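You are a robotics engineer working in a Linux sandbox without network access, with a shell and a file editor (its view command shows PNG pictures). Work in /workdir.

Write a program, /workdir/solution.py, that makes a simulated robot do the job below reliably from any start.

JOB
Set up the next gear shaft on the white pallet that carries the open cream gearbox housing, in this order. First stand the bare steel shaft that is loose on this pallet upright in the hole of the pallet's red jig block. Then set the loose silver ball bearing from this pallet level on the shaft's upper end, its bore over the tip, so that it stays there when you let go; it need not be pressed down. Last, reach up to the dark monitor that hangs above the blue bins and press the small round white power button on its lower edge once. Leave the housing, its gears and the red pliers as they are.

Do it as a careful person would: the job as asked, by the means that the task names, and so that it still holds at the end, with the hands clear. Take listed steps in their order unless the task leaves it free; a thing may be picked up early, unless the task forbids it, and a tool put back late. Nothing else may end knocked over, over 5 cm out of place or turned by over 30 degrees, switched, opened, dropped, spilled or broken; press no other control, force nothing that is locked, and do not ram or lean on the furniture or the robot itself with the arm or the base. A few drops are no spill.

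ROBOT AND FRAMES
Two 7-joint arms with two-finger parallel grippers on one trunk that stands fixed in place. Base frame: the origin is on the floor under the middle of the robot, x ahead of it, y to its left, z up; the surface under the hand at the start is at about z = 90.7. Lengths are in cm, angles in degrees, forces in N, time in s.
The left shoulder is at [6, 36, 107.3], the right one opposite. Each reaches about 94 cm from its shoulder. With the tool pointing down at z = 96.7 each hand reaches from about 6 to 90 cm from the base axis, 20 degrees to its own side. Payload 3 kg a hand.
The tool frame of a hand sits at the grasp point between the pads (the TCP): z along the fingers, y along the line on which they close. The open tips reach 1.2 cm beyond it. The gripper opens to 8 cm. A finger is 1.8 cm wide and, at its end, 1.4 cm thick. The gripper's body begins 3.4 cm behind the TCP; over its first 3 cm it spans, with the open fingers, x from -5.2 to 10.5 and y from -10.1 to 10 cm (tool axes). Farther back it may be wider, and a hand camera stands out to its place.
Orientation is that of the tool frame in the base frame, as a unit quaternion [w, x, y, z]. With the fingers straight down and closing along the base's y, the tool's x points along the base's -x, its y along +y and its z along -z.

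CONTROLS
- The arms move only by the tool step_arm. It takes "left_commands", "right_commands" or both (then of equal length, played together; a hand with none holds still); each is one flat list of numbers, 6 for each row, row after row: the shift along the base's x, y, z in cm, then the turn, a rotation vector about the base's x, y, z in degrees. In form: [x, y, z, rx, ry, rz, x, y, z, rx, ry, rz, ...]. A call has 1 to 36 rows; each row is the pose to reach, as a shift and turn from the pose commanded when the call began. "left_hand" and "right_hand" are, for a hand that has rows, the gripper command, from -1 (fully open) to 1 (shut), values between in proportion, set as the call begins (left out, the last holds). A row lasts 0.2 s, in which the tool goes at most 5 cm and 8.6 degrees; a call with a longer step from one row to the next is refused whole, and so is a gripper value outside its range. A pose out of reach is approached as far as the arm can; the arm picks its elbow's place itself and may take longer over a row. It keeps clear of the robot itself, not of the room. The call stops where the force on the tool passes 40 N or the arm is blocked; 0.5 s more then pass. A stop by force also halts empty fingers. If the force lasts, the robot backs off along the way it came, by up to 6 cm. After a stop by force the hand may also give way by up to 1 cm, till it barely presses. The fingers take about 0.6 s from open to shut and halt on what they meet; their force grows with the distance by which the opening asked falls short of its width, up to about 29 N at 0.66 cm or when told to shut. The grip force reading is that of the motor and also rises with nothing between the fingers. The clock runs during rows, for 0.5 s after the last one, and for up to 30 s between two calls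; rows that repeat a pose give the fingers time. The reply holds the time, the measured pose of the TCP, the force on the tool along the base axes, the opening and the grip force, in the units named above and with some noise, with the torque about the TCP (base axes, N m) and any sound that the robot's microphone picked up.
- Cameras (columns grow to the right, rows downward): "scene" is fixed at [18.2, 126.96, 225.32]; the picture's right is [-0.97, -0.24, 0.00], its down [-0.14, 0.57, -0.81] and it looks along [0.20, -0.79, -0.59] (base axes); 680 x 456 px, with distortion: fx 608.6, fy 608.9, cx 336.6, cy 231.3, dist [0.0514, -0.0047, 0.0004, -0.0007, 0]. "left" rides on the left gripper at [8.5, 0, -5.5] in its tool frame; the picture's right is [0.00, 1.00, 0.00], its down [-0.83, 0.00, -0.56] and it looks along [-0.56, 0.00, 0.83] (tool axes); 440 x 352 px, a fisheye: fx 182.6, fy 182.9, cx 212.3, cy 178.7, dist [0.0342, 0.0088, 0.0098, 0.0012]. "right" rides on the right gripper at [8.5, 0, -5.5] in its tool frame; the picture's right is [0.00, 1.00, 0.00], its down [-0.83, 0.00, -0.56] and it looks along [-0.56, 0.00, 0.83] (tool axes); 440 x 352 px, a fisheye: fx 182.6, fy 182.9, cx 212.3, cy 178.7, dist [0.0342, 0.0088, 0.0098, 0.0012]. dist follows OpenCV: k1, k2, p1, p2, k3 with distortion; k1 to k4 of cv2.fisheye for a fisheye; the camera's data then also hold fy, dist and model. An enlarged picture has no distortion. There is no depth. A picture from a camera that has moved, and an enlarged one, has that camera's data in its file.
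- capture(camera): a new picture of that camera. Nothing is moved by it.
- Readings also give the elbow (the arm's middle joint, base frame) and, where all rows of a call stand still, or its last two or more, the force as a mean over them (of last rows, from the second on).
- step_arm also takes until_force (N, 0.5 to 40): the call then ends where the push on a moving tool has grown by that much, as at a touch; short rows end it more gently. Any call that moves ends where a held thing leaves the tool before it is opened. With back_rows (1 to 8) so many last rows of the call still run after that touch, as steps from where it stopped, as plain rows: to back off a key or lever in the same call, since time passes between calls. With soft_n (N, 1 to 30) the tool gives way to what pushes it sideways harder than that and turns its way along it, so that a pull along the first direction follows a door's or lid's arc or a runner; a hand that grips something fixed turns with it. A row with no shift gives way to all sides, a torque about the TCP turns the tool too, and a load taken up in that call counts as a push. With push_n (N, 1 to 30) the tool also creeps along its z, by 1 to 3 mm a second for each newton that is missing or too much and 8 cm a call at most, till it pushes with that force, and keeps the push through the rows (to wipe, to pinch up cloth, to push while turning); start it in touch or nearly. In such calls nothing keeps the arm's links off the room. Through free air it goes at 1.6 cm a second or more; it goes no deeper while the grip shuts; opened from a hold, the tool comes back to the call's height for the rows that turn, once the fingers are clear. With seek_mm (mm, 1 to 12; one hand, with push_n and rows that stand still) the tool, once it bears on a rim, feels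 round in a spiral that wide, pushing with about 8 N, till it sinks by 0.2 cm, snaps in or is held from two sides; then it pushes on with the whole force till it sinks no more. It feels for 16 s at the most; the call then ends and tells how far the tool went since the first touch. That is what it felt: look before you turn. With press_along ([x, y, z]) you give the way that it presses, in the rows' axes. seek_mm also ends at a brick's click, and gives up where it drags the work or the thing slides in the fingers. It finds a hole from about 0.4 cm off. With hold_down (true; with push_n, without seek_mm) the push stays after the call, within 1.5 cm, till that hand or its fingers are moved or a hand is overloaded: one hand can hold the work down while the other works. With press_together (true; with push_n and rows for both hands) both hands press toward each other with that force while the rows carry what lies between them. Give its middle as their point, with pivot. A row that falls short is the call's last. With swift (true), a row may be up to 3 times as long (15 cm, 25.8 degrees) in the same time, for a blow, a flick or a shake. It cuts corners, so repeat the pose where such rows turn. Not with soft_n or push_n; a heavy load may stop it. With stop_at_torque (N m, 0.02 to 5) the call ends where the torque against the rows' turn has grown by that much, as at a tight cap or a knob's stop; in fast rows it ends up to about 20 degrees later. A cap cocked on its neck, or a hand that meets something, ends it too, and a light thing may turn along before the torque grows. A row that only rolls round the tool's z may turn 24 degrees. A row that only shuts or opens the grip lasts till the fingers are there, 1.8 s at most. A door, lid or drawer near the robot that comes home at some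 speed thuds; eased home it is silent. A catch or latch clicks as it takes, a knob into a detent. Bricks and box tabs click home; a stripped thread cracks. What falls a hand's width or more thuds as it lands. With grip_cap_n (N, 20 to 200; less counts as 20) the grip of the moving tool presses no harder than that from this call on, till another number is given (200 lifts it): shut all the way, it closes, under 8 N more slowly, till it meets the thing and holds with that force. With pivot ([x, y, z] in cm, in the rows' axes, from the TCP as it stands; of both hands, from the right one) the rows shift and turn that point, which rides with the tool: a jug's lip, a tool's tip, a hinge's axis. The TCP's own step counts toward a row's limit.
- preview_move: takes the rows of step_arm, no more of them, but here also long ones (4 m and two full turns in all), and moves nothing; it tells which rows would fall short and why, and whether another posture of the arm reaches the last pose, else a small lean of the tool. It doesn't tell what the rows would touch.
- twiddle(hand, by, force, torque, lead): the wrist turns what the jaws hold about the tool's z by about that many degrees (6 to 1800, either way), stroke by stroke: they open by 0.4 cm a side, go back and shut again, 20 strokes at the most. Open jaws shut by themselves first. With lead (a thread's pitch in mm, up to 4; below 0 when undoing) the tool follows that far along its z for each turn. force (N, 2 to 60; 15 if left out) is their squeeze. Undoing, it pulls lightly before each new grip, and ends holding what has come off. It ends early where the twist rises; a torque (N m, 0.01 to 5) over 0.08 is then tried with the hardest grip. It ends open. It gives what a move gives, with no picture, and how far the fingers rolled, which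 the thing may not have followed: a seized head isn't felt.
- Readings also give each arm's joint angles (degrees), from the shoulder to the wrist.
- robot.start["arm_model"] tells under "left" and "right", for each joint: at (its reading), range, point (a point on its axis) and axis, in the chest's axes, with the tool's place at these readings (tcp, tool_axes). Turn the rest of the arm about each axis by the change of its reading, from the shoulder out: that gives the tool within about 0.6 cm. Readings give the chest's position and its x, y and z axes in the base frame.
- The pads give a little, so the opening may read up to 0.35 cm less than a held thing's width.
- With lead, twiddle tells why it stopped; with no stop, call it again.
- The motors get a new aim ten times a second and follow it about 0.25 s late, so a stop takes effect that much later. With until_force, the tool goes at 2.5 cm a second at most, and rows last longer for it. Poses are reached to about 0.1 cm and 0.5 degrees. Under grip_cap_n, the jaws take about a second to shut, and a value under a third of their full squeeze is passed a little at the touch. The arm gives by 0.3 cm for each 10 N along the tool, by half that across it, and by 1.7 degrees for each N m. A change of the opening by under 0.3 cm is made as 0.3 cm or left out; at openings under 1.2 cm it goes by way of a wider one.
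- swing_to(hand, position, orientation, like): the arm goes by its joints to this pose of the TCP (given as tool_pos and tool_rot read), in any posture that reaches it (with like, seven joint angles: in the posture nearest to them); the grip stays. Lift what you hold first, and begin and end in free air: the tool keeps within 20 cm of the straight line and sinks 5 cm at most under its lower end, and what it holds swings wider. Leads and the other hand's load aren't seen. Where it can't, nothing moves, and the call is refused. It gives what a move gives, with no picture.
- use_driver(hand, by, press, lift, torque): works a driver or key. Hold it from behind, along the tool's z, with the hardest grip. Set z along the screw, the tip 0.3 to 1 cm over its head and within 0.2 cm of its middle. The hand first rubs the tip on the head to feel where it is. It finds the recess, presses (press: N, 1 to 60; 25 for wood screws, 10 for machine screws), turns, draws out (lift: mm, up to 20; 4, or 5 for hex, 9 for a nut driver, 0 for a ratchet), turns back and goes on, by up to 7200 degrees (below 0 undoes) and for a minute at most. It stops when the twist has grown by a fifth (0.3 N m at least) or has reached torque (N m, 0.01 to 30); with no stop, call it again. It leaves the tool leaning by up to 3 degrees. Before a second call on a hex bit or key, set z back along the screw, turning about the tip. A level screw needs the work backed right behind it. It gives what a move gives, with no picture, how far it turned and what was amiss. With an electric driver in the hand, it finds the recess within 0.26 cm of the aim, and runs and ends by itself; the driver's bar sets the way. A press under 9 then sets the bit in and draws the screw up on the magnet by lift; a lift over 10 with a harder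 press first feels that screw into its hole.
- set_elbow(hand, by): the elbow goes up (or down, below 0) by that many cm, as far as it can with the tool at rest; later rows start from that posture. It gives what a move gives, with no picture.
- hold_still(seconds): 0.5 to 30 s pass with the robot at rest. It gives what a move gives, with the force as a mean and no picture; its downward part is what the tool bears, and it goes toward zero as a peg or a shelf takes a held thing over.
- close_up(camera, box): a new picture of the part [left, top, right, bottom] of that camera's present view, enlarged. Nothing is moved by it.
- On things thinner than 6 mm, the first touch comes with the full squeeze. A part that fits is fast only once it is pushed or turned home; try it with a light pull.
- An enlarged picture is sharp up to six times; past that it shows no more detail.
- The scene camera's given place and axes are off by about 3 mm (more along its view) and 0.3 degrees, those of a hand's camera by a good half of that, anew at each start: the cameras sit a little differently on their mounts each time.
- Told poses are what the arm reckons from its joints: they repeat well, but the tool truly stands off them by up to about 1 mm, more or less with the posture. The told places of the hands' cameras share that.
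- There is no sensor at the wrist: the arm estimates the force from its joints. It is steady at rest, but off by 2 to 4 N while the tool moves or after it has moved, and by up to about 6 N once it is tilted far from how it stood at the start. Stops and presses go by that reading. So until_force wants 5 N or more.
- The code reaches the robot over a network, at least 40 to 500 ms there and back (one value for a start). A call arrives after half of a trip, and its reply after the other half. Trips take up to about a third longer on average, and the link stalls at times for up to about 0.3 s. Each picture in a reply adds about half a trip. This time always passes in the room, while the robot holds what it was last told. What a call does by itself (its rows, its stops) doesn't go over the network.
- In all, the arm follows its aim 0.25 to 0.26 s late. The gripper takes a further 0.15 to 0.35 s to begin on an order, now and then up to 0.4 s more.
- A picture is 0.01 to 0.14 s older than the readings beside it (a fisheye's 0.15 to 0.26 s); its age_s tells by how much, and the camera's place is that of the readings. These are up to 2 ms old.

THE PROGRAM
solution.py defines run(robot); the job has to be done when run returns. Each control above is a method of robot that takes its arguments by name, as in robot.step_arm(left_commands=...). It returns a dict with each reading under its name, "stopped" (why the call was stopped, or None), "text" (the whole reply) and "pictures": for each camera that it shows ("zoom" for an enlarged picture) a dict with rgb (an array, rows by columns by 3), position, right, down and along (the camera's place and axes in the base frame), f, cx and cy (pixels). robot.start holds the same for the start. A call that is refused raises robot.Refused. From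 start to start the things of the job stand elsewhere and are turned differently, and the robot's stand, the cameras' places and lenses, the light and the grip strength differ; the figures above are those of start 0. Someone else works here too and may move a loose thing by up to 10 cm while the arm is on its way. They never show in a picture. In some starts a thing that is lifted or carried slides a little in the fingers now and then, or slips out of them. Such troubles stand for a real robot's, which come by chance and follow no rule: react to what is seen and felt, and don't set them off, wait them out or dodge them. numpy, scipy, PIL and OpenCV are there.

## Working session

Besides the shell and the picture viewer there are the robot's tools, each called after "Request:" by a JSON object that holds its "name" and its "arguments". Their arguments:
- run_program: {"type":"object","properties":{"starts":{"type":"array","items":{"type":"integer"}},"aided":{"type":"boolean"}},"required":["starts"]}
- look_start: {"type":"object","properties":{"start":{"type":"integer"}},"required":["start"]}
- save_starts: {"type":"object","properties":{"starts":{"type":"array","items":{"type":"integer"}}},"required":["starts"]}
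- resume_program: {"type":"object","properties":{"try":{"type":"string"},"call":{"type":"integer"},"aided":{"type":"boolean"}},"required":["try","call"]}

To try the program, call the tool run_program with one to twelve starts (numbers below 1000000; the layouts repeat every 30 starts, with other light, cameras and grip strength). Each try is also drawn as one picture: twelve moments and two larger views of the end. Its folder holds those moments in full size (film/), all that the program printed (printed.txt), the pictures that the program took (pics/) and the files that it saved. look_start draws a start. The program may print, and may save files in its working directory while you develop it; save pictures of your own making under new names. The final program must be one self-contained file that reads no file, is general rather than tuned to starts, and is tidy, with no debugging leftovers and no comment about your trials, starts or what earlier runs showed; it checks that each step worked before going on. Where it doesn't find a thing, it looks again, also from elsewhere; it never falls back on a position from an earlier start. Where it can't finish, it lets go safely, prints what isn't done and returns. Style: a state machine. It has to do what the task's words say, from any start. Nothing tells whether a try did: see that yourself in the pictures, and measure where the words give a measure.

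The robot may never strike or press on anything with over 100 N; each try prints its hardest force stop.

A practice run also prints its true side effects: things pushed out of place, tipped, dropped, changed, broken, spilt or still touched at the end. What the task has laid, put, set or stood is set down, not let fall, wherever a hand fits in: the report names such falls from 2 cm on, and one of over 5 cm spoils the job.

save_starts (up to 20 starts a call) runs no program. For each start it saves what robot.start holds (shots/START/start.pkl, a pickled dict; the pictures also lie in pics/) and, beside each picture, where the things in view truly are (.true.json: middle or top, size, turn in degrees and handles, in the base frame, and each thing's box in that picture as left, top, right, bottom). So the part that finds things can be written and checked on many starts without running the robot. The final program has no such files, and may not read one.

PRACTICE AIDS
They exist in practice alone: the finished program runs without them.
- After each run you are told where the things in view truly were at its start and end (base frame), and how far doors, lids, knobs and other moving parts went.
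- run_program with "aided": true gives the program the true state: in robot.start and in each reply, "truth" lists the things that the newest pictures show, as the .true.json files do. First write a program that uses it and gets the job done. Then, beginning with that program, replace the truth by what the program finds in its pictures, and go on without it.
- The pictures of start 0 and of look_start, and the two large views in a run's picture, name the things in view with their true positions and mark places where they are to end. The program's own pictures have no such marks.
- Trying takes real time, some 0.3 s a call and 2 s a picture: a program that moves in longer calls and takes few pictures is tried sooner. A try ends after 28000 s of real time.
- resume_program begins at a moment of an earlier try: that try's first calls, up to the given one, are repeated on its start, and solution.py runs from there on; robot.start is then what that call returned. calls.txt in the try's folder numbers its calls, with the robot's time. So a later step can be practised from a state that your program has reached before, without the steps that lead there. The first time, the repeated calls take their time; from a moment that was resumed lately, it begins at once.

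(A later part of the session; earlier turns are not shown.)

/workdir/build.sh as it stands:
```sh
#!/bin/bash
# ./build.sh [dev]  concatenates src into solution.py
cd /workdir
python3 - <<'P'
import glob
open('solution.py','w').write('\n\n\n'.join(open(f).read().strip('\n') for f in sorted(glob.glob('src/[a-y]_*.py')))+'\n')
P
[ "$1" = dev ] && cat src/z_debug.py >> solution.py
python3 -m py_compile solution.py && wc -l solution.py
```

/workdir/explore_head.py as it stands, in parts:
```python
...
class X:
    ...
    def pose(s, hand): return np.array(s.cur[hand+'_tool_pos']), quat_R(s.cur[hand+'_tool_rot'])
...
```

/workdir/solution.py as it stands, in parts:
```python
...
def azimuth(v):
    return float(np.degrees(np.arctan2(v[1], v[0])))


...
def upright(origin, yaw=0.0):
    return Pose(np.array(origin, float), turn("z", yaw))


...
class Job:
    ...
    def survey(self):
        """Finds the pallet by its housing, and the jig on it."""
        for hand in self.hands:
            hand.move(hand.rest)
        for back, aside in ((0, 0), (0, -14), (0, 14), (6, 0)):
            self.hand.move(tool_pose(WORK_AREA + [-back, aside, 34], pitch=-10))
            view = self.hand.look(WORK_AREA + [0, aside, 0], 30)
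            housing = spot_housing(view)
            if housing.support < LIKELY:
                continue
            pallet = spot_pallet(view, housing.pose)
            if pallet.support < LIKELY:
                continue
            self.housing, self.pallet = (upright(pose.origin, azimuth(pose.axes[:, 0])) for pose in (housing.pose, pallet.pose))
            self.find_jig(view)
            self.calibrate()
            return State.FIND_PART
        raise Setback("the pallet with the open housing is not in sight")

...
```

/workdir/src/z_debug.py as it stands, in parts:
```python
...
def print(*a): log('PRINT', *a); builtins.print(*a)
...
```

```bash
cd /workdir && sed -n 821,1192p solution.py
```

```text
            hand.move(shifted(hand.aim, (home.origin[2] + part.hover - hand.aim.origin[2]) * UP), 1.0)
            raise Setback(f"the {part.name} did not come to bear on its seat")
        self.let_go()
        return State.CHECK_PART

    def check_part(self):
        """Looks whether the part stands where it belongs with the hand away."""
        part = self.part
        seat = upright(along(self.base, part.seat))
        if not self.examine(part.placed_edges, seat, 30):
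            self.note_setback(f"the {part.name} is not on its seat")
            return State.FIND_PART
        pose = self.places[part.name]
        if lean(pose) > 5 or flat_distance(pose.origin, seat.origin) > 0.35 or abs(pose.origin[2] - seat.origin[2]) > 0.45:
            self.note_setback(f"the {part.name} does not sit right")
            return State.PICK_PART
        self.steps_done += 1
        self.setbacks, self.picks, self.taken_from = 0, 0, None
        return State.FIND_PART if self.part else State.FIND_BUTTON

    def find_button(self):
        """Searches the monitor's lower edge for the button, and measures it from several sides."""
        self.change_hand(self.hands[0])
        hand = self.hand
        self.travel(self.ready_pose())
        self.unwind_arm()
        hand.set_opening(FULL_OPENING)
        for yaw, aside in ((0, 0), (-15, 0), (15, 0), (0, 14), (0, -14)):
            target = self.pallet.origin + MONITOR_FROM_PALLET + [0, aside, 0]
            hand.move(hand.viewpoint(target, yaw, 33, 120, MONITOR_PITCH))
            spotted = spot_button(hand.look(target, 15), target)
            if spotted.support >= SURE and self.measure_button(spotted.pose):
                return State.CHECK_SCREEN
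        raise Setback("the power button is not in sight")

    def check_screen(self):
        """Looks whether the screen has lit up, which shows that the press has taken."""
        hand, screen = self.hand, to_world(self.button, [0, 5, 0])
        hand.move(hand.viewpoint(screen, 0, 24, 116, MONITOR_PITCH))
        glow = screen_glow(hand.look(screen, 9), self.button)
        if self.dark_glow is None:
            self.dark_glow = glow
        if glow > 2 * self.dark_glow:
            self.steps_done += 1
            return State.PARK
        if self.button_tried:
            raise Setback("the screen is still dark")
        return State.PRESS_BUTTON

    def press_button(self):
        """Pushes the button and backs off in the same move."""
        hand = self.hand
        hand.move(self.poking_pose(8.0))
        hand.move(self.poking_pose(3.0), 1.5)
        hand.creep(self.poking_pose(0.6))
        inwards, outwards = np.arange(0.6, -0.9, -0.1), [0.6, 2.1]
        hand.step([self.poking_pose(gap) for gap in (*inwards, *outwards)], until_force=TOUCH, back_rows=len(outwards))
        self.button_tried = True
        hand.move(self.poking_pose(8.0))
        return State.CHECK_SCREEN

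    def recover(self):
        """Picks the job up again after a setback."""
        if self.jig is None or not self.hands[0].calibrated:
            return State.SURVEY
        if self.part is None:
            self.leave_monitor()
            return State.FIND_BUTTON
        self.hand.settle()
        if self.holds():
            return State.PLACE_PART
        self.load = None
        over_base = flat_distance(self.hand.pose.origin, self.base.origin) < 3
        return State.CHECK_PART if over_base and self.taken_from else State.FIND_PART

    def give_up(self):
        """Sets down whatever is still in the hand."""
        self.hand.settle()
        if self.holds():
            self.put_back()
        return State.PARK

    def park(self):
        """Takes the hand clear of the work."""
        self.leave_monitor()
        self.rest_hand()
        return State.END

    # ------------------------------------------------------------ looking

    def overviews(self):
        """Wide pictures of the pallet, each from another side."""
        for ahead, twist in ((6, 0), (6, 90), (6, -90), (-6, 0), (12, 0)):
            hand, target = self.hand, to_world(self.pallet, [ahead, 0, 0])
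            self.travel(hand.viewpoint(target, hand.middle_yaw(target) + twist, 30, 12))
            yield hand.look(target, 21)

    def jig_model(self):
        return filled_jig_edges if self.steps_done else jig_edges

    def sees_jig(self, view):
        """Notes the jig's place if this picture shows it."""
        found = spot_jig(view, self.pallet, self.jig_model())
        if found.support >= SURE:
            self.move_jig(found.pose)
        return found.support >= SURE

    def find_jig(self, view):
        if not self.sees_jig(view) and not any(map(self.sees_jig, self.overviews())):
            raise Setback("the jig is not in sight")

    def move_jig(self, pose):
        self.jig = upright(pose.origin, azimuth(pose.axes[:, 0]))
        if self.steps_done:
            self.places[SHAFT.name] = shifted(self.jig, SHAFT.seat * UP)

    def calibrate(self):
        """Finds how the camera sits on the hand, from the jig as seen with the hand turned and pitched both ways."""
        hand, model = self.hand, self.jig_model()
        for _ in range(3):
            views, middle = [], hand.middle_yaw(self.jig.origin)
            for twist, pitch in ((-90, 0), (0, 30), (0, -25), (90, 0)):
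                self.travel(hand.viewpoint(self.jig.origin, middle - twist * hand.outward, 22, 15 + 0.7 * pitch, pitch))
                views.append(hand.look(self.jig.origin, 9))
            found = fit(views, model, self.jig, Freedom(1.0, 0.5, 0.2, 3.0), 0.6, hand.mount)
            if min(support(view, model, found.pose) for view in views) >= SURE:
                hand.mount, hand.calibrated = found.mount, True
                rise = found.pose.origin[2] - JIG_SIZE[2] - self.pallet.origin[2]
                self.pallet = shifted(self.pallet, rise * UP)
                self.housing = shifted(self.housing, (self.pallet.origin[2] + HOUSING_HEIGHT - self.housing.origin[2]) * UP)
                self.move_jig(found.pose)
                return
            self.find_jig(next(self.overviews()))
        raise Setback("the camera cannot be calibrated on the jig")

    def spot_part(self, view, dismissed):
        """Likely poses of the loose part in a wide picture: on the pallet or on the jig, on its end or on its side."""
        part = self.part
        on_side = [axes @ turn("y", 90) for axes in yawed(*range(0, 360, 6))]
        for top, reach in ((self.pallet, 21), (self.jig, 7)):
            for rise, orientations, step in ((0, yawed(0), 0.2), (part.width / 2, on_side, 0.3)):
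                guesses = (guess for guess in scan(view, part.edges, shifted(top, rise * UP), reach, orientations, step)
                           if on_pallet(self.pallet, part.middle(guess), -1.0)
                           and clearance([part.middle(guess)], self.obstacles()) > 0.3
                           and all(np.linalg.norm(guess.origin - place) > 0.7 for place in dismissed))
                found = best_fit([view], part.edges, itertools.islice(guesses, 10), ON_PALLET, step)
                if found.support >= LIKELY:
                    yield found.pose

    def examine(self, model, guess, slant):
        """Measures the part from two sides, notes its place, and tells whether it was there."""
        part, hand, views = self.part, self.hand, []
        target = part.middle(guess)
        middle = hand.middle_yaw(target)
        first = np.clip(hand.yaw_and_tilt(hand.pose)[0], middle - 120, middle + 120)
        for yaw in (first, first + (90 if first < middle else -90)):
            self.travel(hand.viewpoint(target, yaw, min(22, self.pallet.origin[2] + 27 - target[2]), slant))
            views.append(hand.look(target, 7.5))
        nearby = scan(views[-1], model, upright(guess.origin), 1.2, [guess.axes], 0.1)
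        found, leaning = (best_fit(views, model, [guess] + nearby[:1], freedom) for freedom in (RESTING, FREE))
        if leaning.support > found.support + 0.02:
            found = leaning
        if min(support(view, model, found.pose) for view in views) < LIKELY or found.support < SURE:
            return False
        self.places[part.name] = found.pose
        if part is BEARING:
            self.clutter = np.vstack([clutter_round(view, self.pallet, part.middle(found.pose), 2.9) for view in views])
        return True

    def measure_button(self, guess):
        """Finds the button where the lines of sight from three sides meet, and tells whether it was there."""
        hand, eyes, sights = self.hand, [], []
        for yaw, distance, slant in ((-12, 26, 120), (25, 20, 120), (5, 18, 132)):
            hand.move(hand.viewpoint(guess.origin, yaw, distance, slant, MONITOR_PITCH))
            view = hand.look(guess.origin, 6)
            nearby = scan(view, button_edges, guess, 2.4, [guess.axes], 0.1)
            seen = best_fit([view], button_edges, [guess] + nearby[:1], Freedom(1.0, 1.0, 3.0, 3.0), 0.2)
            if seen.support < SURE:
                return False
            eyes.append(view.camera.origin)
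            sights.append(unit(seen.pose.origin - view.camera.origin))
            guess = seen.pose
        middle, spread = meeting_point(np.array(eyes), np.array(sights))
        if spread > 0.3:
            return False
        self.button, self.button_tried = Pose(middle, guess.axes), False
        return True

    def confirm_part_unmoved(self):
        """Checks as much of the part as other things leave in sight."""
        part, pose = self.part, self.places[self.part.name]
        view = self.hand.look(part.middle(pose), 6.5)
        edges = part.placed_edges(to_local(pose, view.camera.origin))
        sights = np.linspace(to_world(pose, edges[:, :3]), view.camera.origin, 30)
        in_sight = gaps(sights, self.obstacles(part)).min(axis=0) > 0.1
        if in_sight.mean() < 0.3:
            return
        seen = fit([view], lambda eye: edges[in_sight], pose, STANDING, 0.15)
        if seen.support < SURE or flat_distance(part.middle(seen.pose), part.middle(pose)) > 0.35:
            raise Setback(f"the {part.name} is no longer where it was seen")

    def measure_load(self, view):
        """Finds the held part in a picture, even if it has slid or swung between the pads, and returns its pose."""
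        part, tool = self.part, self.hand.pose
        if not self.holds():
            raise Setback(f"the {part.name} has left the fingers")

        def is_gripped(pose):
            return clearance([along(tool, 0.3)], [(pose, part.blocks)]) < 1.2

        expected = compose(tool, self.load)
        fits = [fit([view], part.placed_edges, expected, FREE, 0.15)]
        if fits[0].support < 0.72:
            between_pads = Pose(expected.origin, tool.axes @ turn("x", 90))
            swings = [tool.axes @ turn("y", angle) @ self.load.axes for angle in range(-48, 49, 6)]
            guesses = scan(view, part.placed_edges, between_pads, 1.2 + 0.5 * part.length, swings, 0.15)
            gripped = itertools.islice(filter(is_gripped, guesses), 10)
            fits += [fit([view], part.placed_edges, guess, FREE, 0.2) for guess in gripped]
        found = best(found for found in fits if is_gripped(found.pose))
        if found.support < SURE:
            raise Setback(f"the {part.name} cannot be made out between the fingers")
        self.load = relative(tool, found.pose)
        return found.pose

    def look_at_load(self):
        return self.measure_load(self.hand.look(along(compose(self.hand.pose, self.load), 0.7 * self.part.length), 7))

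    # ------------------------------------------------------------ moving

    def holds(self):
        return self.load is not None and self.hand.opening > 1.0

    def grips_full_width(self):
        return abs(self.hand.opening - self.part.width) < 0.45

    def obstacles(self, without=None):
        """The pose and the blocks of each thing whose place is known."""
        things = [(self.pallet, STATION_BLOCKS), (self.housing, HOUSING_BLOCKS), (self.jig, JIG_BLOCKS)]
        things += [(self.places.get(part.name), part.blocks) for part in (SHAFT, BEARING) if part is not without]
        return [(pose, blocks) for pose, blocks in things if pose is not None]

    def clear_way(self, goal):
        """Poses that lead straight to the goal, or else over the lowest level at which hand and load stay clear."""
        hand, obstacles = self.hand, self.obstacles()
        points, stride = np.vstack([HAND_SKIN, finger_skin(hand.opening)]), 4.0
        if self.load is not None:
            points, stride = np.vstack([points, to_world(self.load, skin(self.part.blocks, 1.0))]), 2.0

        def is_clear(start, end):
            swept = np.vstack([to_world(pose, points) for pose in [start] + hand.route(start, end, 2.0)])
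            return clearance(swept, obstacles) > 1.3 and swept[:, 2].min() > self.pallet.origin[2] + 2.5

        if is_clear(hand.aim, goal):
            return hand.route(hand.aim, goal, stride)
        low, high = sorted([hand.aim.origin[2], goal.origin[2]])
        for level in np.concatenate([np.linspace(high, low, 4), high + np.arange(1, 20, 1.5)]):
            start, end = (shifted(pose, (level - pose.origin[2]) * UP) for pose in (hand.aim, goal))
            if is_clear(start, end):
                across = [start, *hand.route(start, end, stride), end]
                return hand.route(hand.aim, start, 1.5) + across + hand.route(end, goal, 1.5)
        return None

    def travel(self, goal):
        way = self.clear_way(goal)
        if way is None:
            raise Setback("there is no clear way")
        self.hand.follow(way)

    def ready_pose(self):
        """Over the pallet, and far enough back for the wrist to rise past the monitor."""
        return tool_pose(self.pallet.origin + [0, 8 * self.hand.outward, 25])

    def unwind_arm(self):
        """Restores the arm's posture if its upper joints have drifted towards their ends."""
        if max(abs(self.hand.joints[0]), abs(self.hand.joints[2])) > 100:
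            self.travel(self.ready_pose())
            self.hand.resume_first_posture()

    def rest_hand(self):
        if self.pallet is not None and self.hand.miss(self.hand.rest) > 2:
            self.travel(self.ready_pose())
        self.hand.move(self.hand.rest)

    def change_hand(self, hand):
        if hand is not self.hand:
            self.rest_hand()
            self.hand = hand
            hand.move(self.ready_pose())
        if not hand.calibrated:
            self.calibrate()

    def take_hand_for(self, *poses):
        """Changes hands if the one at work would have to stretch for these poses and the other less so."""
        def stretch(hand):
            return max(hand.stretch(pose) for pose in poses)

        self.change_hand(min(self.hands, key=stretch) if stretch(self.hand) > FULL_STRETCH - 5 else self.hand)

    def grasps(self, hand):
        """Poses of this hand on the part, first those that leave the most room with the least pitch."""
        part, pose = self.part, self.places[self.part.name]
        fingers, obstacles, floor = finger_skin(part.width + GRIP_PLAY), self.obstacles(part), self.pallet.origin[2]
        clutter = cKDTree(self.clutter[:, :2])
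        options = []
        for (pitch, height), spin in itertools.product(part.grips, range(0, 360, 5)):
            grasp = compose(pose, tool_pose(height * UP, spin, pitch))
            lift = max(0.0, floor + 0.25 - to_world(grasp, fingers)[:, 2].min())
            grasp = shifted(grasp, lift * UP)
            tips, body = to_world(grasp, fingers), to_world(grasp, HAND_SKIN)
            if lift > 0.65 or body[:, 2].min() < floor + 0.6 or not hand.reaches(shifted(grasp, APPROACH * UP)):
                continue
            room = clearance(np.vstack([points + rise * UP for points in (tips, body) for rise in (0, 3)]), obstacles)
            if room < 0.15:
                continue
            low = tips[tips[:, 2] < floor + 1.6]
            if len(low) and clutter.n:
                room = min(room, clutter.query(low[:, :2])[0].min())
            failures = sum(abs(grasp.axes[:, 1] @ failed.axes[:, 1]) > 0.9 for failed in self.failed_grasps)
            options.append((min(room, 1.5) - abs(pitch) / 30 - hand.twist(grasp) / 1000 - failures, grasp))
        return [grasp for _, grasp in sorted(options, key=lambda option: -option[0])]

    def plan_grasp(self):
        """The best grasp to which there is a clear way; the other hand takes over if only it has room."""
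        part, grasps = self.part, self.grasps(self.hand)
        other = next(hand for hand in self.hands if hand is not self.hand)
        if not grasps and self.grasps(other):
            self.change_hand(other)
            if self.examine(part.edges, self.places[part.name], part.slant):
                grasps = self.grasps(other)
        for grasp in grasps[:20]:
            if self.clear_way(shifted(grasp, APPROACH * UP)):
                return grasp
        raise Setback(f"there is no room to grasp the {part.name}")

    def plan_placing(self):
        """The tool's pose that has the held part upright on its seat, turned as little as leaves room."""
        part, hand = self.part, self.hand
        points = np.vstack([HAND_SKIN, finger_skin(part.width + GRIP_PLAY)])
        obstacles = self.obstacles(SHAFT)
        level = aligning(hand.pose.axes @ self.load.axes[:, 2], UP) @ hand.pose.axes
        for needed in (1.5, 0.4):
            for spin in sorted(range(-180, 180, 10), key=abs):
                axes = turn("z", spin) @ level
                home = Pose(along(self.base, part.seat) - axes @ self.load.origin, axes)
                hover = shifted(home, part.hover * UP)
                if hand.reaches(hover) and clearance(to_world(home, points), obstacles) > needed and self.clear_way(hover):
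                    return home
        raise Setback(f"there is no room to set the {part.name} down")

    def line_up(self):
        """Hovers over the base until one picture shows both it and the held part where they are thought to be."""
        part, hand = self.part, self.hand
        for _ in range(5):
            self.travel(shifted(self.plan_placing(), part.hover * UP))
            mouth = along(self.base, part.seat + part.mouth)
            view = hand.look((mouth + hand.pose.origin) / 2 + (1.5 if part is SHAFT else -1.0) * UP, 8)
            held = self.measure_load(view)
            base = fit([view], part.base_edges, self.base, ON_PALLET if part is SHAFT else Freedom(1.0, 0.1, 1.0, 1.0), 0.25)
            if base.support < LIKELY:
                self.find_jig(view)
                continue
            if part is SHAFT:
                self.move_jig(base.pose)
            else:
                self.places[SHAFT.name] = base.pose
            if lean(held) < 2 and flat_distance(held.origin, along(self.base, part.seat)) < 0.5:
                return
        raise Setback(f"the {part.name} cannot be lined up")

    def put_back(self):
        """Sets the held part down where it was taken from."""
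        spot = compose(self.taken_from, relative(self.load, upright([0, 0, 0])))
```

```bash
cd /workdir && python3 - <<'P'
import glob
for f in glob.glob('src/[a-y]_*.py'):
    s=open(f).read()
    a="            self.housing, self.pallet = (upright(pose.origin, azimuth(pose.axes[:, 0])) for pose in (housing.pose, pallet.pose))\n"
    if a in s:
        s=s.replace(a,"            self.housing = upright(housing.pose.origin, azimuth(housing.pose.axes[:, 0]))\n            self.pallet = upright(pallet.pose.origin, azimuth(pallet.pose.axes[:, 0]))\n")
        open(f,'w').write(s); print('edited',f)
P
./build.sh && awk 'length>125' solution.py | wc -l && md5sum solution.py && cp solution.py final_candidate_1.py && ls runs | tail -5
```

```text
edited src/f_job.py
1221 solution.py
0
c14745ae7c2aca96b932037b327ff0a5  solution.py
034_start10
034_start11
034_start5
035_start12
035_start7
```

Request:
{"name": "run_program", "arguments": {"starts": [100,101,102,103,104,105,106,107,108,109,110,111]}}

```text
start 100: the program ran to its end; ended at 376 s after 174 calls; force stops 0; side effects: none; picture: runs/036_start100/film.png
truly, at the start (base frame, cm): steel shaft middle [45.1, -15.4, 97.4], turned 119.0 degrees; near jig's hole top [56.7, -16.4, 92.8], turned -2.0 degrees; ball bearing middle [56.1, 4.6, 92.7], turned 121.0 degrees; mouth of the shaft's upper journal top [45.1, -15.4, 101.9], turned 119.0 degrees; oil bottle cap middle [78.2, -32.2, 130.2], turned -180.0 degrees; oil bottle middle [78.2, -32.2, 126.3], turned -180.0 degrees; circlip middle [87.9, -44.2, 124.4], turned 170.0 degrees; circlip middle [87.8, -48.2, 124.4], turned 100.0 degrees; parts bin middle [86.9, -21.5, 129.4], turned 180.0 degrees; thumb screw middle [56.5, 54.3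, 100.8], turned 180.0 degrees; parts bin middle [89.4, -46.0, 129.4], turned -180.0 degrees; circlip middle [91.3, -44.2, 124.4], turned 30.0 degrees; nut middle [89.8, -20.3, 124.7], turned -65.0 degrees; circlip middle [91.4, -48.1, 124.4], turned -40.0 degrees; press ram middle [92.5, 46.5, 121.4], slid to -0.0 (shut 0.0, open 6.1); circlip middle [94.8, -43.6, 124.4], turned -110.0 degrees
truly, at the end (base frame, cm): steel shaft middle [56.6, -16.3, 98.2], turned 112.0 degrees; near jig's hole top [56.6, -16.3, 92.8], turned -1.0 degrees; ball bearing middle [56.6, -16.3, 103.4], turned 130.0 degrees; mouth of the shaft's upper journal top [56.6, -16.3, 102.7], turned 112.0 degrees; monitor power button middle [72.0, -7.7, 146.6], slid to -0.0 (shut 0.0, open 0.2); thumb screw middle [56.5, 54.3, 100.8], turned 180.0 degrees; input shaft middle [34.9, -14.2, 99.8], turned to 0.0 degrees (shut 0.0, open 360.0); small gear assembly middle [34.5, -14.2, 99.8], turned -180.0 degrees; gearbox cover middle [56.5, 64.1, 102.9], turned 180.0 degrees; oil bottle middle [78.2, -32.2, 126.3], turned -180.0 degrees; oil bottle cap middle [78.2, -32.2, 130.2], turned -180.0 degrees; track roller middle [58.6, -39.6, 88.0], turned to 0.0 degrees (shut 0.0, open 360.0); track roller middle [58.6, -35.1, 88.0], turned to 0.0 degrees (shut 0.0, open 360.0); track roller middle [58.6, -44.2, 88.0], turned to 0.0 degrees (shut 0.0, open 360.0); track roller middle [58.6, -30.5, 88.0], turned to 0.0 degrees (shut 0.0, open 360.0); cross screwdriver middle [67.0, 38.0, 93.5], turned -172.0 degrees
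truly, parts that move: press ram slides from 0 (shut) to 61 (open) mm: -0 at the start, -0 to -0 on the way, -0 at the end; input shaft turns from 0 (shut) to 360 (open) degrees: -0 at the start, -0 to -0 on the way, 0 at the end; track roller turns from 0 (shut) to 360 (open) degrees: 0 at the start, 0 to 0 on the way, 0 at the end; track roller turns from 0 (shut) to 360 (open) degrees: 0 at the start, 0 to 0 on the way, 0 at the end; track roller turns from 0 (shut) to 360 (open) degrees: 0 at the start, 0 to 0 on the way, 0 at the end; track roller turns from 0 (shut) to 360 (open) degrees: 0 at the start, 0 to 0 on the way, 0 at the end; track roller turns from 0 (shut) to 360 (open) degrees: 0 at the start, 0 to 0 on the way, 0 at the end; finished output shaft turns from 0 (shut) to 360 (open) degrees: 0 at the start, 0 to 0 on the way, 0 at the end
Setback: the shaft has slid to the finger tips.
Setback: the shaft has slid to the finger tips.
Setback: the shaft has slid to the finger tips.
Setback: the right hand fell short: stopped in row 6 (right hand): the held thing left the tool; the commanded pose is now the measured one.
Setback: the right hand fell short: stopped in row 7 (right hand): the held thing left the tool; the commanded pose is now the measured one.

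start 101: the program ran to its end; ended at 168 s after 86 calls; force stops 0; side effects: none; picture: runs/036_start101/film.png
truly, at the start (base frame, cm): steel shaft middle [55.7, -15.8, 97.4], turned 21.0 degrees; near jig's hole top [57.2, -1.1, 92.8], turned 180.0 degrees; ball bearing middle [61.5, 10.5, 92.7], turned -18.0 degrees; mouth of the shaft's upper journal top [55.7, -15.8, 101.9], turned 21.0 degrees; oil bottle middle [83.2, -27.2, 126.3], turned -180.0 degrees; thumb screw middle [61.5, 59.3, 100.8], turned 180.0 degrees; green acknowledge button middle [88.5, 26.4, 111.1], slid to -0.0 (shut 0.0, open 0.3); parts bin middle [94.4, -41.0, 129.4], turned -180.0 degrees; 4 mm hex driver bit middle [84.4, 19.7, 108.2], turned -180.0 degrees; 5 mm hex driver bit middle [84.4, 18.1, 108.2], turned -180.0 degrees; parts bin middle [91.9, -16.5, 129.4], turned 180.0 degrees; washer middle [86.7, -8.0, 124.4], turned -120.0 degrees; cross screwdriver middle [72.0, 43.0, 93.5], turned -172.0 degrees; track roller middle [63.6, -34.6, 88.0], turned to 0.0 degrees (shut 0.0, open 360.0); track roller middle [63.6, -39.2, 88.0], turned to 0.0 degrees (shut 0.0, open 360.0); track roller middle [63.6, -30.1, 88.0], turned to 0.0 degrees (shut 0.0, open 360.0)
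truly, at the end (base frame, cm): steel shaft middle [57.3, -1.1, 98.2], turned 21.0 degrees; near jig's hole top [57.2, -1.1, 92.8], turned -180.0 degrees; ball bearing middle [57.3, -1.1, 103.4], turned -18.0 degrees; mouth of the shaft's upper journal top [57.3, -1.1, 102.7], turned 21.0 degrees; monitor power button middle [77.0, -2.7, 146.6], slid to -0.0 (shut 0.0, open 0.2); thumb screw middle [61.5, 59.3, 100.8], turned 180.0 degrees; track roller middle [31.0, -39.2, 88.0], turned to 0.0 degrees (shut 0.0, open 360.0); track roller middle [31.0, -34.6, 88.0], turned to 0.0 degrees (shut 0.0, open 360.0); input shaft middle [39.9, -9.3, 99.8], turned to -0.0 degrees (shut 0.0, open 360.0); small gear assembly middle [39.5, -9.3, 99.8], turned 180.0 degrees; track roller middle [31.0, -43.7, 88.0], turned to 0.0 degrees (shut 0.0, open 360.0); track roller middle [31.0, -30.1, 88.0], turned to 0.0 degrees (shut 0.0, open 360.0); track roller middle [31.0, -48.3, 88.0], turned to 0.0 degrees (shut 0.0, open 360.0); track roller middle [31.0, -25.5, 88.0], turned to 0.0 degrees (shut 0.0, open 360.0); track roller middle [31.0, 24.5, 88.0], turned to 0.0 degrees (shut 0.0, open 360.0); gearbox cover middle [41.4, -71.8, 102.9], turned -180.0 degrees
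truly, parts that move: green acknowledge button slides from 0 (shut) to 3 (open) mm: -0 at the start, -0 to -0 on the way, -0 at the end; track roller turns from 0 (shut) to 360 (open) degrees: 0 at the start, 0 to 0 on the way, 0 at the end; track roller turns from 0 (shut) to 360 (open) degrees: 0 at the start, 0 to 0 on the way, 0 at the end; track roller turns from 0 (shut) to 360 (open) degrees: 0 at the start, 0 to 0 on the way, 0 at the end; track roller turns from 0 (shut) to 360 (open) degrees: 0 at the start, 0 to 0 on the way, 0 at the end; track roller turns from 0 (shut) to 360 (open) degrees: 0 at the start, 0 to 0 on the way, 0 at the end; input shaft turns from 0 (shut) to 360 (open) degrees: -0 at the start, -0 to -0 on the way, -0 at the end; track roller turns from 0 (shut) to 360 (open) degrees: 0 at the start, 0 to 0 on the way, 0 at the end

start 102: the program ran to its end; ended at 159 s after 86 calls; force stops 0; side effects: none; picture: runs/036_start102/film.png
truly, at the start (base frame, cm): steel shaft middle [62.8, -16.6, 97.4], turned -129.0 degrees; near jig's hole top [60.3, -7.1, 92.8], turned -4.0 degrees; ball bearing middle [57.7, 3.5, 92.7], turned -61.0 degrees; mouth of the shaft's upper journal top [62.8, -16.6, 101.9], turned -129.0 degrees; thumb screw middle [61.5, 49.3, 100.8], turned 180.0 degrees; gearbox cover middle [61.5, 59.1, 102.9], turned 180.0 degrees; parts bin middle [91.9, -26.5, 129.4], turned 180.0 degrees; input shaft middle [39.9, -19.3, 99.8], turned to -0.0 degrees (shut 0.0, open 360.0); small gear assembly middle [39.5, -19.3, 99.8], turned -180.0 degrees; finished output shaft middle [61.4, 60.5, 99.8], turned to 0.0 degrees (shut 0.0, open 360.0); cross screwdriver middle [72.0, 33.0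, 93.5], turned -172.0 degrees; parts bin middle [94.4, -51.0, 129.4], turned -180.0 degrees; parts bin middle [91.9, -15.0, 129.4], turned -180.0 degrees; press ram middle [97.5, 41.5, 121.4], slid to -0.0 (shut 0.0, open 6.1); green acknowledge button middle [88.5, 16.4, 111.1], slid to -0.0 (shut 0.0, open 0.3); gearbox housing middle [61.5, 59.1, 95.9], turned 180.0 degrees
truly, at the end (base frame, cm): steel shaft middle [60.4, -7.1, 98.2], turned -129.0 degrees; near jig's hole top [60.3, -7.1, 92.8], turned -4.0 degrees; ball bearing middle [60.4, -7.1, 103.4], turned -61.0 degrees; mouth of the shaft's upper journal top [60.4, -7.1, 102.7], turned -129.0 degrees; monitor power button middle [77.0, -12.7, 146.6], slid to -0.0 (shut 0.0, open 0.2); thumb screw middle [61.5, 49.3, 100.8], turned 180.0 degrees; input shaft middle [39.9, -19.3, 99.8], turned to -0.0 degrees (shut 0.0, open 360.0); small gear assembly middle [39.5, -19.3, 99.8], turned -180.0 degrees; gearbox cover middle [61.5, 59.1, 102.9], turned 180.0 degrees; large gear assembly middle [39.5, -12.7, 99.8], turned -180.0 degrees; output shaft middle [39.4, -12.7, 99.8], turned to -0.0 degrees (shut 0.0, open 360.0); gearbox housing middle [39.5, -14.1, 95.9], turned -180.0 degrees; finished output shaft middle [61.4, 60.5, 99.8], turned to 0.0 degrees (shut 0.0, open 360.0); track roller middle [31.0, -40.1, 88.0], turned to 0.0 degrees (shut 0.0, open 360.0); track roller middle [31.0, -35.5, 88.0], turned to 0.0 degrees (shut 0.0, open 360.0); track roller middle [31.0, -44.6, 88.0], turned to 0.0 degrees (shut 0.0, open 360.0)
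truly, parts that move: input shaft turns from 0 (shut) to 360 (open) degrees: -0 at the start, -0 to -0 on the way, -0 at the end; finished output shaft turns from 0 (shut) to 360 (open) degrees: 0 at the start, 0 to 0 on the way, 0 at the end; press ram slides from 0 (shut) to 61 (open) mm: -0 at the start, -0 to -0 on the way, -0 at the end; green acknowledge button slides from 0 (shut) to 3 (open) mm: -0 at the start, -0 to -0 on the way, -0 at the end; output shaft turns from 0 (shut) to 360 (open) degrees: 0 at the start, 0 to 0 on the way, -0 at the end; track roller turns from 0 (shut) to 360 (open) degrees: 0 at the start, 0 to 0 on the way, 0 at the end; track roller turns from 0 (shut) to 360 (open) degrees: 0 at the start, 0 to 0 on the way, 0 at the end; track roller turns from 0 (shut) to 360 (open) degrees: 0 at the start, 0 to 0 on the way, 0 at the end

start 103: the program ran to its end; ended at 177 s after 96 calls; force stops 0; side effects: none; picture: runs/036_start103/film.png
truly, at the start (base frame, cm): steel shaft middle [64.6, -14.6, 97.4], turned 107.0 degrees; near jig's hole top [65.9, -5.3, 92.8], turned -114.0 degrees; ball bearing middle [67.6, 7.0, 92.7], turned 27.0 degrees; mouth of the shaft's upper journal top [64.6, -14.6, 101.9], turned 107.0 degrees; monitor power button middle [82.0, -7.7, 146.6], slid to -0.0 (shut 0.0, open 0.2); oil bottle cap middle [88.2, -32.2, 130.2], turned -180.0 degrees; oil bottle middle [88.2, -32.2, 126.3], turned -180.0 degrees; thumb screw middle [66.5, 54.3, 100.8], turned 180.0 degrees; nut middle [94.7, -25.0, 124.7], turned 165.0 degrees; input shaft middle [44.9, -14.3, 99.8], turned to -0.0 degrees (shut 0.0, open 360.0); small gear assembly middle [44.5, -14.3, 99.8], turned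 -180.0 degrees; nut middle [94.8, -22.5, 124.7], turned 142.0 degrees; gearbox cover middle [66.5, 64.1, 102.9], turned 180.0 degrees; nut middle [94.8, -20.3, 124.7], turned 119.0 degrees; nut middle [94.5, -18.2, 124.7], turned 96.0 degrees; nut middle [97.2, -25.1, 124.7], turned 73.0 degrees
truly, at the end (base frame, cm): steel shaft middle [65.9, -5.3, 98.2], turned 107.0 degrees; near jig's hole top [65.9, -5.3, 92.8], turned -114.0 degrees; ball bearing middle [65.9, -5.3, 103.4], turned 7.0 degrees; mouth of the shaft's upper journal top [65.9, -5.3, 102.7], turned 107.0 degrees; monitor power button middle [82.0, -7.7, 146.6], slid to -0.0 (shut 0.0, open 0.2); small gear assembly middle [44.5, -14.3, 99.8], turned -180.0 degrees; input shaft middle [44.9, -14.3, 99.8], turned to -0.0 degrees (shut 0.0, open 360.0); thumb screw middle [66.5, 54.3, 100.8], turned 180.0 degrees; track roller middle [36.0, -39.6, 88.0], turned to 0.0 degrees (shut 0.0, open 360.0); track roller middle [36.0, -35.1, 88.0], turned to 0.0 degrees (shut 0.0, open 360.0); track roller middle [36.0, -44.2, 88.0], turned to 0.0 degrees (shut 0.0, open 360.0); track roller middle [36.0, -30.5, 88.0], turned to 0.0 degrees (shut 0.0, open 360.0); track roller middle [36.0, -48.7, 88.0], turned to 0.0 degrees (shut 0.0, open 360.0); track roller middle [36.0, -26.0, 88.0], turned to 0.0 degrees (shut 0.0, open 360.0); output shaft middle [44.4, -7.7, 99.8], turned to 0.0 degrees (shut 0.0, open 360.0); large gear assembly middle [44.5, -7.7, 99.8], turned -180.0 degrees
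truly, parts that move: monitor power button slides from 0 (shut) to 2 (open) mm: -0 at the start, -0 to -0 on the way, -0 at the end; input shaft turns from 0 (shut) to 360 (open) degrees: -0 at the start, -0 to -0 on the way, -0 at the end; track roller turns from 0 (shut) to 360 (open) degrees: 0 at the start, 0 to 0 on the way, 0 at the end; track roller turns from 0 (shut) to 360 (open) degrees: 0 at the start, 0 to 0 on the way, 0 at the end; track roller turns from 0 (shut) to 360 (open) degrees: 0 at the start, 0 to 0 on the way, 0 at the end; track roller turns from 0 (shut) to 360 (open) degrees: 0 at the start, 0 to 0 on the way, 0 at the end; track roller turns from 0 (shut) to 360 (open) degrees: 0 at the start, 0 to 0 on the way, 0 at the end; track roller turns from 0 (shut) to 360 (open) degrees: 0 at the start, 0 to 0 on the way, 0 at the end
Setback: the bearing is no longer where it was seen.

start 104: the program ran to its end; ended at 197 s after 100 calls; force stops 0; side effects: none; picture: runs/036_start104/film.png
truly, at the start (base frame, cm): steel shaft middle [61.2, -9.2, 97.4], turned -168.0 degrees; near jig's hole top [66.2, 1.5, 92.8], turned 9.0 degrees; ball bearing middle [66.9, 11.3, 92.7], turned -18.0 degrees; mouth of the shaft's upper journal top [61.2, -9.2, 101.9], turned -168.0 degrees; oil bottle middle [88.2, -27.2, 126.3], turned -180.0 degrees; thumb screw middle [66.5, 59.3, 100.8], turned 180.0 degrees; nut middle [94.7, -20.0, 124.7], turned 165.0 degrees; 4 mm hex driver bit middle [89.4, 19.7, 108.2], turned -180.0 degrees; input shaft middle [44.9, -9.3, 99.8], turned to -0.0 degrees (shut 0.0, open 360.0); small gear assembly middle [44.5, -9.3, 99.8], turned -180.0 degrees; 5 mm hex driver bit middle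 [89.4, 18.1, 108.2], turned -180.0 degrees; parts bin middle [99.4, -41.0, 129.4], turned -180.0 degrees; nut middle [97.2, -20.1, 124.7], turned 73.0 degrees; cross screwdriver middle [77.0, 43.0, 93.5], turned -172.0 degrees; track roller middle [68.6, -34.6, 88.0], turned to 0.0 degrees (shut 0.0, open 360.0); track roller middle [68.6, -39.2, 88.0], turned to 0.0 degrees (shut 0.0, open 360.0)
truly, at the end (base frame, cm): steel shaft middle [66.2, 1.5, 98.2], turned -168.0 degrees; near jig's hole top [66.2, 1.5, 92.8], turned 9.0 degrees; ball bearing middle [66.2, 1.5, 103.4], turned -17.0 degrees; mouth of the shaft's upper journal top [66.2, 1.5, 102.7], turned -168.0 degrees; monitor power button middle [82.0, -2.7, 146.6], slid to -0.0 (shut 0.0, open 0.2); track roller middle [36.0, -39.2, 88.0], turned to 0.0 degrees (shut 0.0, open 360.0); track roller middle [36.0, -34.6, 88.0], turned to 0.0 degrees (shut 0.0, open 360.0); track roller middle [36.0, -43.7, 88.0], turned to 0.0 degrees (shut 0.0, open 360.0); track roller middle [36.0, -30.1, 88.0], turned to 0.0 degrees (shut 0.0, open 360.0); track roller middle [36.0, -48.3, 88.0], turned to 0.0 degrees (shut 0.0, open 360.0); small gear assembly middle [44.5, -9.3, 99.8], turned 180.0 degrees; input shaft middle [44.9, -9.3, 99.8], turned to 0.0 degrees (shut 0.0, open 360.0); track roller middle [36.0, -25.5, 88.0], turned to 0.0 degrees (shut 0.0, open 360.0); track roller middle [36.0, 24.5, 88.0], turned to 0.0 degrees (shut 0.0, open 360.0); thumb screw middle [66.5, 59.3, 100.8], turned 180.0 degrees; track roller middle [36.0, -52.8, 88.0], turned to 0.0 degrees (shut 0.0, open 360.0)
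truly, parts that move: input shaft turns from 0 (shut) to 360 (open) degrees: -0 at the start, -0 to -0 on the way, 0 at the end; track roller turns from 0 (shut) to 360 (open) degrees: 0 at the start, 0 to 0 on the way, 0 at the end; track roller turns from 0 (shut) to 360 (open) degrees: 0 at the start, 0 to 0 on the way, 0 at the end; track roller turns from 0 (shut) to 360 (open) degrees: 0 at the start, 0 to 0 on the way, 0 at the end; track roller turns from 0 (shut) to 360 (open) degrees: 0 at the start, 0 to 0 on the way, 0 at the end; track roller turns from 0 (shut) to 360 (open) degrees: 0 at the start, 0 to 0 on the way, 0 at the end; track roller turns from 0 (shut) to 360 (open) degrees: 0 at the start, 0 to 0 on the way, 0 at the end; track roller turns from 0 (shut) to 360 (open) degrees: 0 at the start, 0 to 0 on the way, 0 at the end

start 105: the program ran to its end; ended at 181 s after 97 calls; force stops 0; side effects: none; picture: runs/036_start105/film.png
truly, at the start (base frame, cm): steel shaft middle [52.1, -13.7, 97.4], turned -127.0 degrees; near jig's hole top [57.2, -6.1, 92.8], turned 180.0 degrees; ball bearing middle [60.6, 9.5, 92.7], turned -159.0 degrees; mouth of the shaft's upper journal top [52.1, -13.7, 101.9], turned -127.0 degrees; thumb screw middle [61.5, 54.3, 100.8], turned 180.0 degrees; washer middle [86.7, -13.0, 124.4], turned -120.0 degrees; parts bin middle [91.9, -21.5, 129.4], turned 180.0 degrees; parts bin middle [94.4, -46.0, 129.4], turned -180.0 degrees; green acknowledge button middle [88.5, 21.4, 111.1], slid to -0.0 (shut 0.0, open 0.3); washer middle [86.6, -10.1, 124.4], turned -150.0 degrees; gearbox cover middle [61.5, 64.1, 102.9], turned 180.0 degrees; cross screwdriver middle [72.0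, 38.0, 93.5], turned -172.0 degrees; 4 mm hex driver bit middle [84.4, 14.7, 108.2], turned -180.0 degrees; input shaft middle [39.9, -14.3, 99.8], turned to -0.0 degrees (shut 0.0, open 360.0); small gear assembly middle [39.5, -14.3, 99.8], turned -180.0 degrees; 5 mm hex driver bit middle [84.4, 13.1, 108.2], turned -180.0 degrees
truly, at the end (base frame, cm): steel shaft middle [57.2, -6.1, 98.2], turned -130.0 degrees; near jig's hole top [57.2, -6.1, 92.8], turned 180.0 degrees; ball bearing middle [57.2, -6.1, 103.4], turned -158.0 degrees; mouth of the shaft's upper journal top [57.2, -6.1, 102.7], turned -130.0 degrees; monitor power button middle [77.0, -7.7, 146.6], slid to -0.0 (shut 0.0, open 0.2); thumb screw middle [61.5, 54.3, 100.8], turned 180.0 degrees; input shaft middle [39.9, -14.3, 99.8], turned to -0.0 degrees (shut 0.0, open 360.0); small gear assembly middle [39.5, -14.3, 99.8], turned -180.0 degrees; track roller middle [31.0, -39.6, 88.0], turned to 0.0 degrees (shut 0.0, open 360.0); track roller middle [31.0, -35.1, 88.0], turned to 0.0 degrees (shut 0.0, open 360.0); track roller middle [31.0, -44.2, 88.0], turned to 0.0 degrees (shut 0.0, open 360.0); track roller middle [31.0, -30.5, 88.0], turned to 0.0 degrees (shut 0.0, open 360.0); gearbox cover middle [61.5, 64.1, 102.9], turned 180.0 degrees; track roller middle [31.0, -48.7, 88.0], turned to 0.0 degrees (shut 0.0, open 360.0); large gear assembly middle [39.5, -7.7, 99.8], turned -180.0 degrees; output shaft middle [39.4, -7.7, 99.8], turned to -0.0 degrees (shut 0.0, open 360.0)
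truly, parts that move: green acknowledge button slides from 0 (shut) to 3 (open) mm: -0 at the start, -0 to -0 on the way, -0 at the end; input shaft turns from 0 (shut) to 360 (open) degrees: -0 at the start, -0 to -0 on the way, -0 at the end; track roller turns from 0 (shut) to 360 (open) degrees: 0 at the start, 0 to 0 on the way, 0 at the end; track roller turns from 0 (shut) to 360 (open) degrees: 0 at the start, 0 to 0 on the way, 0 at the end; track roller turns from 0 (shut) to 360 (open) degrees: 0 at the start, 0 to 0 on the way, 0 at the end; track roller turns from 0 (shut) to 360 (open) degrees: 0 at the start, 0 to 0 on the way, 0 at the end; track roller turns from 0 (shut) to 360 (open) degrees: 0 at the start, 0 to 0 on the way, 0 at the end; output shaft turns from 0 (shut) to 360 (open) degrees: 0 at the start, 0 to 0 on the way, -0 at the end
Setback: the bearing is no longer where it was seen.

start 106: the program ran to its end; ended at 193 s after 86 calls; force stops 0; side effects: none; picture: runs/036_start106/film.png
truly, at the start (base frame, cm): steel shaft middle [56.1, -10.6, 97.4], turned -136.0 degrees; near jig's hole top [60.1, -1.8, 92.8], turned 98.0 degrees; ball bearing middle [63.3, 9.8, 92.7], turned -177.0 degrees; mouth of the shaft's upper journal top [56.1, -10.6, 101.9], turned -136.0 degrees; thumb screw middle [61.5, 59.3, 100.8], turned 180.0 degrees; green acknowledge button middle [88.5, 26.4, 111.1], slid to -0.0 (shut 0.0, open 0.3); parts bin middle [94.4, -41.0, 129.4], turned -180.0 degrees; 4 mm hex driver bit middle [84.4, 19.7, 108.2], turned -180.0 degrees; 5 mm hex driver bit middle [84.4, 18.1, 108.2], turned -180.0 degrees; parts bin middle [91.9, -16.5, 129.4], turned 180.0 degrees; cross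 screwdriver middle [72.0, 43.0, 93.5], turned -172.0 degrees; track roller middle [63.6, -34.6, 88.0], turned to 0.0 degrees (shut 0.0, open 360.0); track roller middle [63.6, -39.2, 88.0], turned to 0.0 degrees (shut 0.0, open 360.0); track roller middle [63.6, -30.1, 88.0], turned to 0.0 degrees (shut 0.0, open 360.0); gearbox cover middle [61.5, 69.1, 102.9], turned 180.0 degrees; track roller middle [63.6, -43.7, 88.0], turned to 0.0 degrees (shut 0.0, open 360.0)
truly, at the end (base frame, cm): steel shaft middle [60.1, -1.7, 98.2], turned -136.0 degrees; near jig's hole top [60.1, -1.8, 92.8], turned 98.0 degrees; ball bearing middle [60.1, -1.7, 103.4], turned -176.0 degrees; mouth of the shaft's upper journal top [60.1, -1.7, 102.7], turned -136.0 degrees; monitor power button middle [77.0, -2.7, 146.6], slid to -0.0 (shut 0.0, open 0.2); thumb screw middle [61.5, 59.3, 100.8], turned 180.0 degrees; track roller middle [31.0, -39.2, 88.0], turned to 0.0 degrees (shut 0.0, open 360.0); track roller middle [31.0, -34.6, 88.0], turned to 0.0 degrees (shut 0.0, open 360.0); input shaft middle [39.9, -9.3, 99.8], turned to -0.0 degrees (shut 0.0, open 360.0); small gear assembly middle [39.5, -9.3, 99.8], turned -180.0 degrees; track roller middle [31.0, -43.7, 88.0], turned to 0.0 degrees (shut 0.0, open 360.0); track roller middle [31.0, -30.1, 88.0], turned to 0.0 degrees (shut 0.0, open 360.0); track roller middle [31.0, -48.3, 88.0], turned to 0.0 degrees (shut 0.0, open 360.0); track roller middle [31.0, -25.5, 88.0], turned to 0.0 degrees (shut 0.0, open 360.0); track roller middle [31.0, 24.5, 88.0], turned to 0.0 degrees (shut 0.0, open 360.0); gearbox cover middle [41.4, -71.8, 102.9], turned -180.0 degrees
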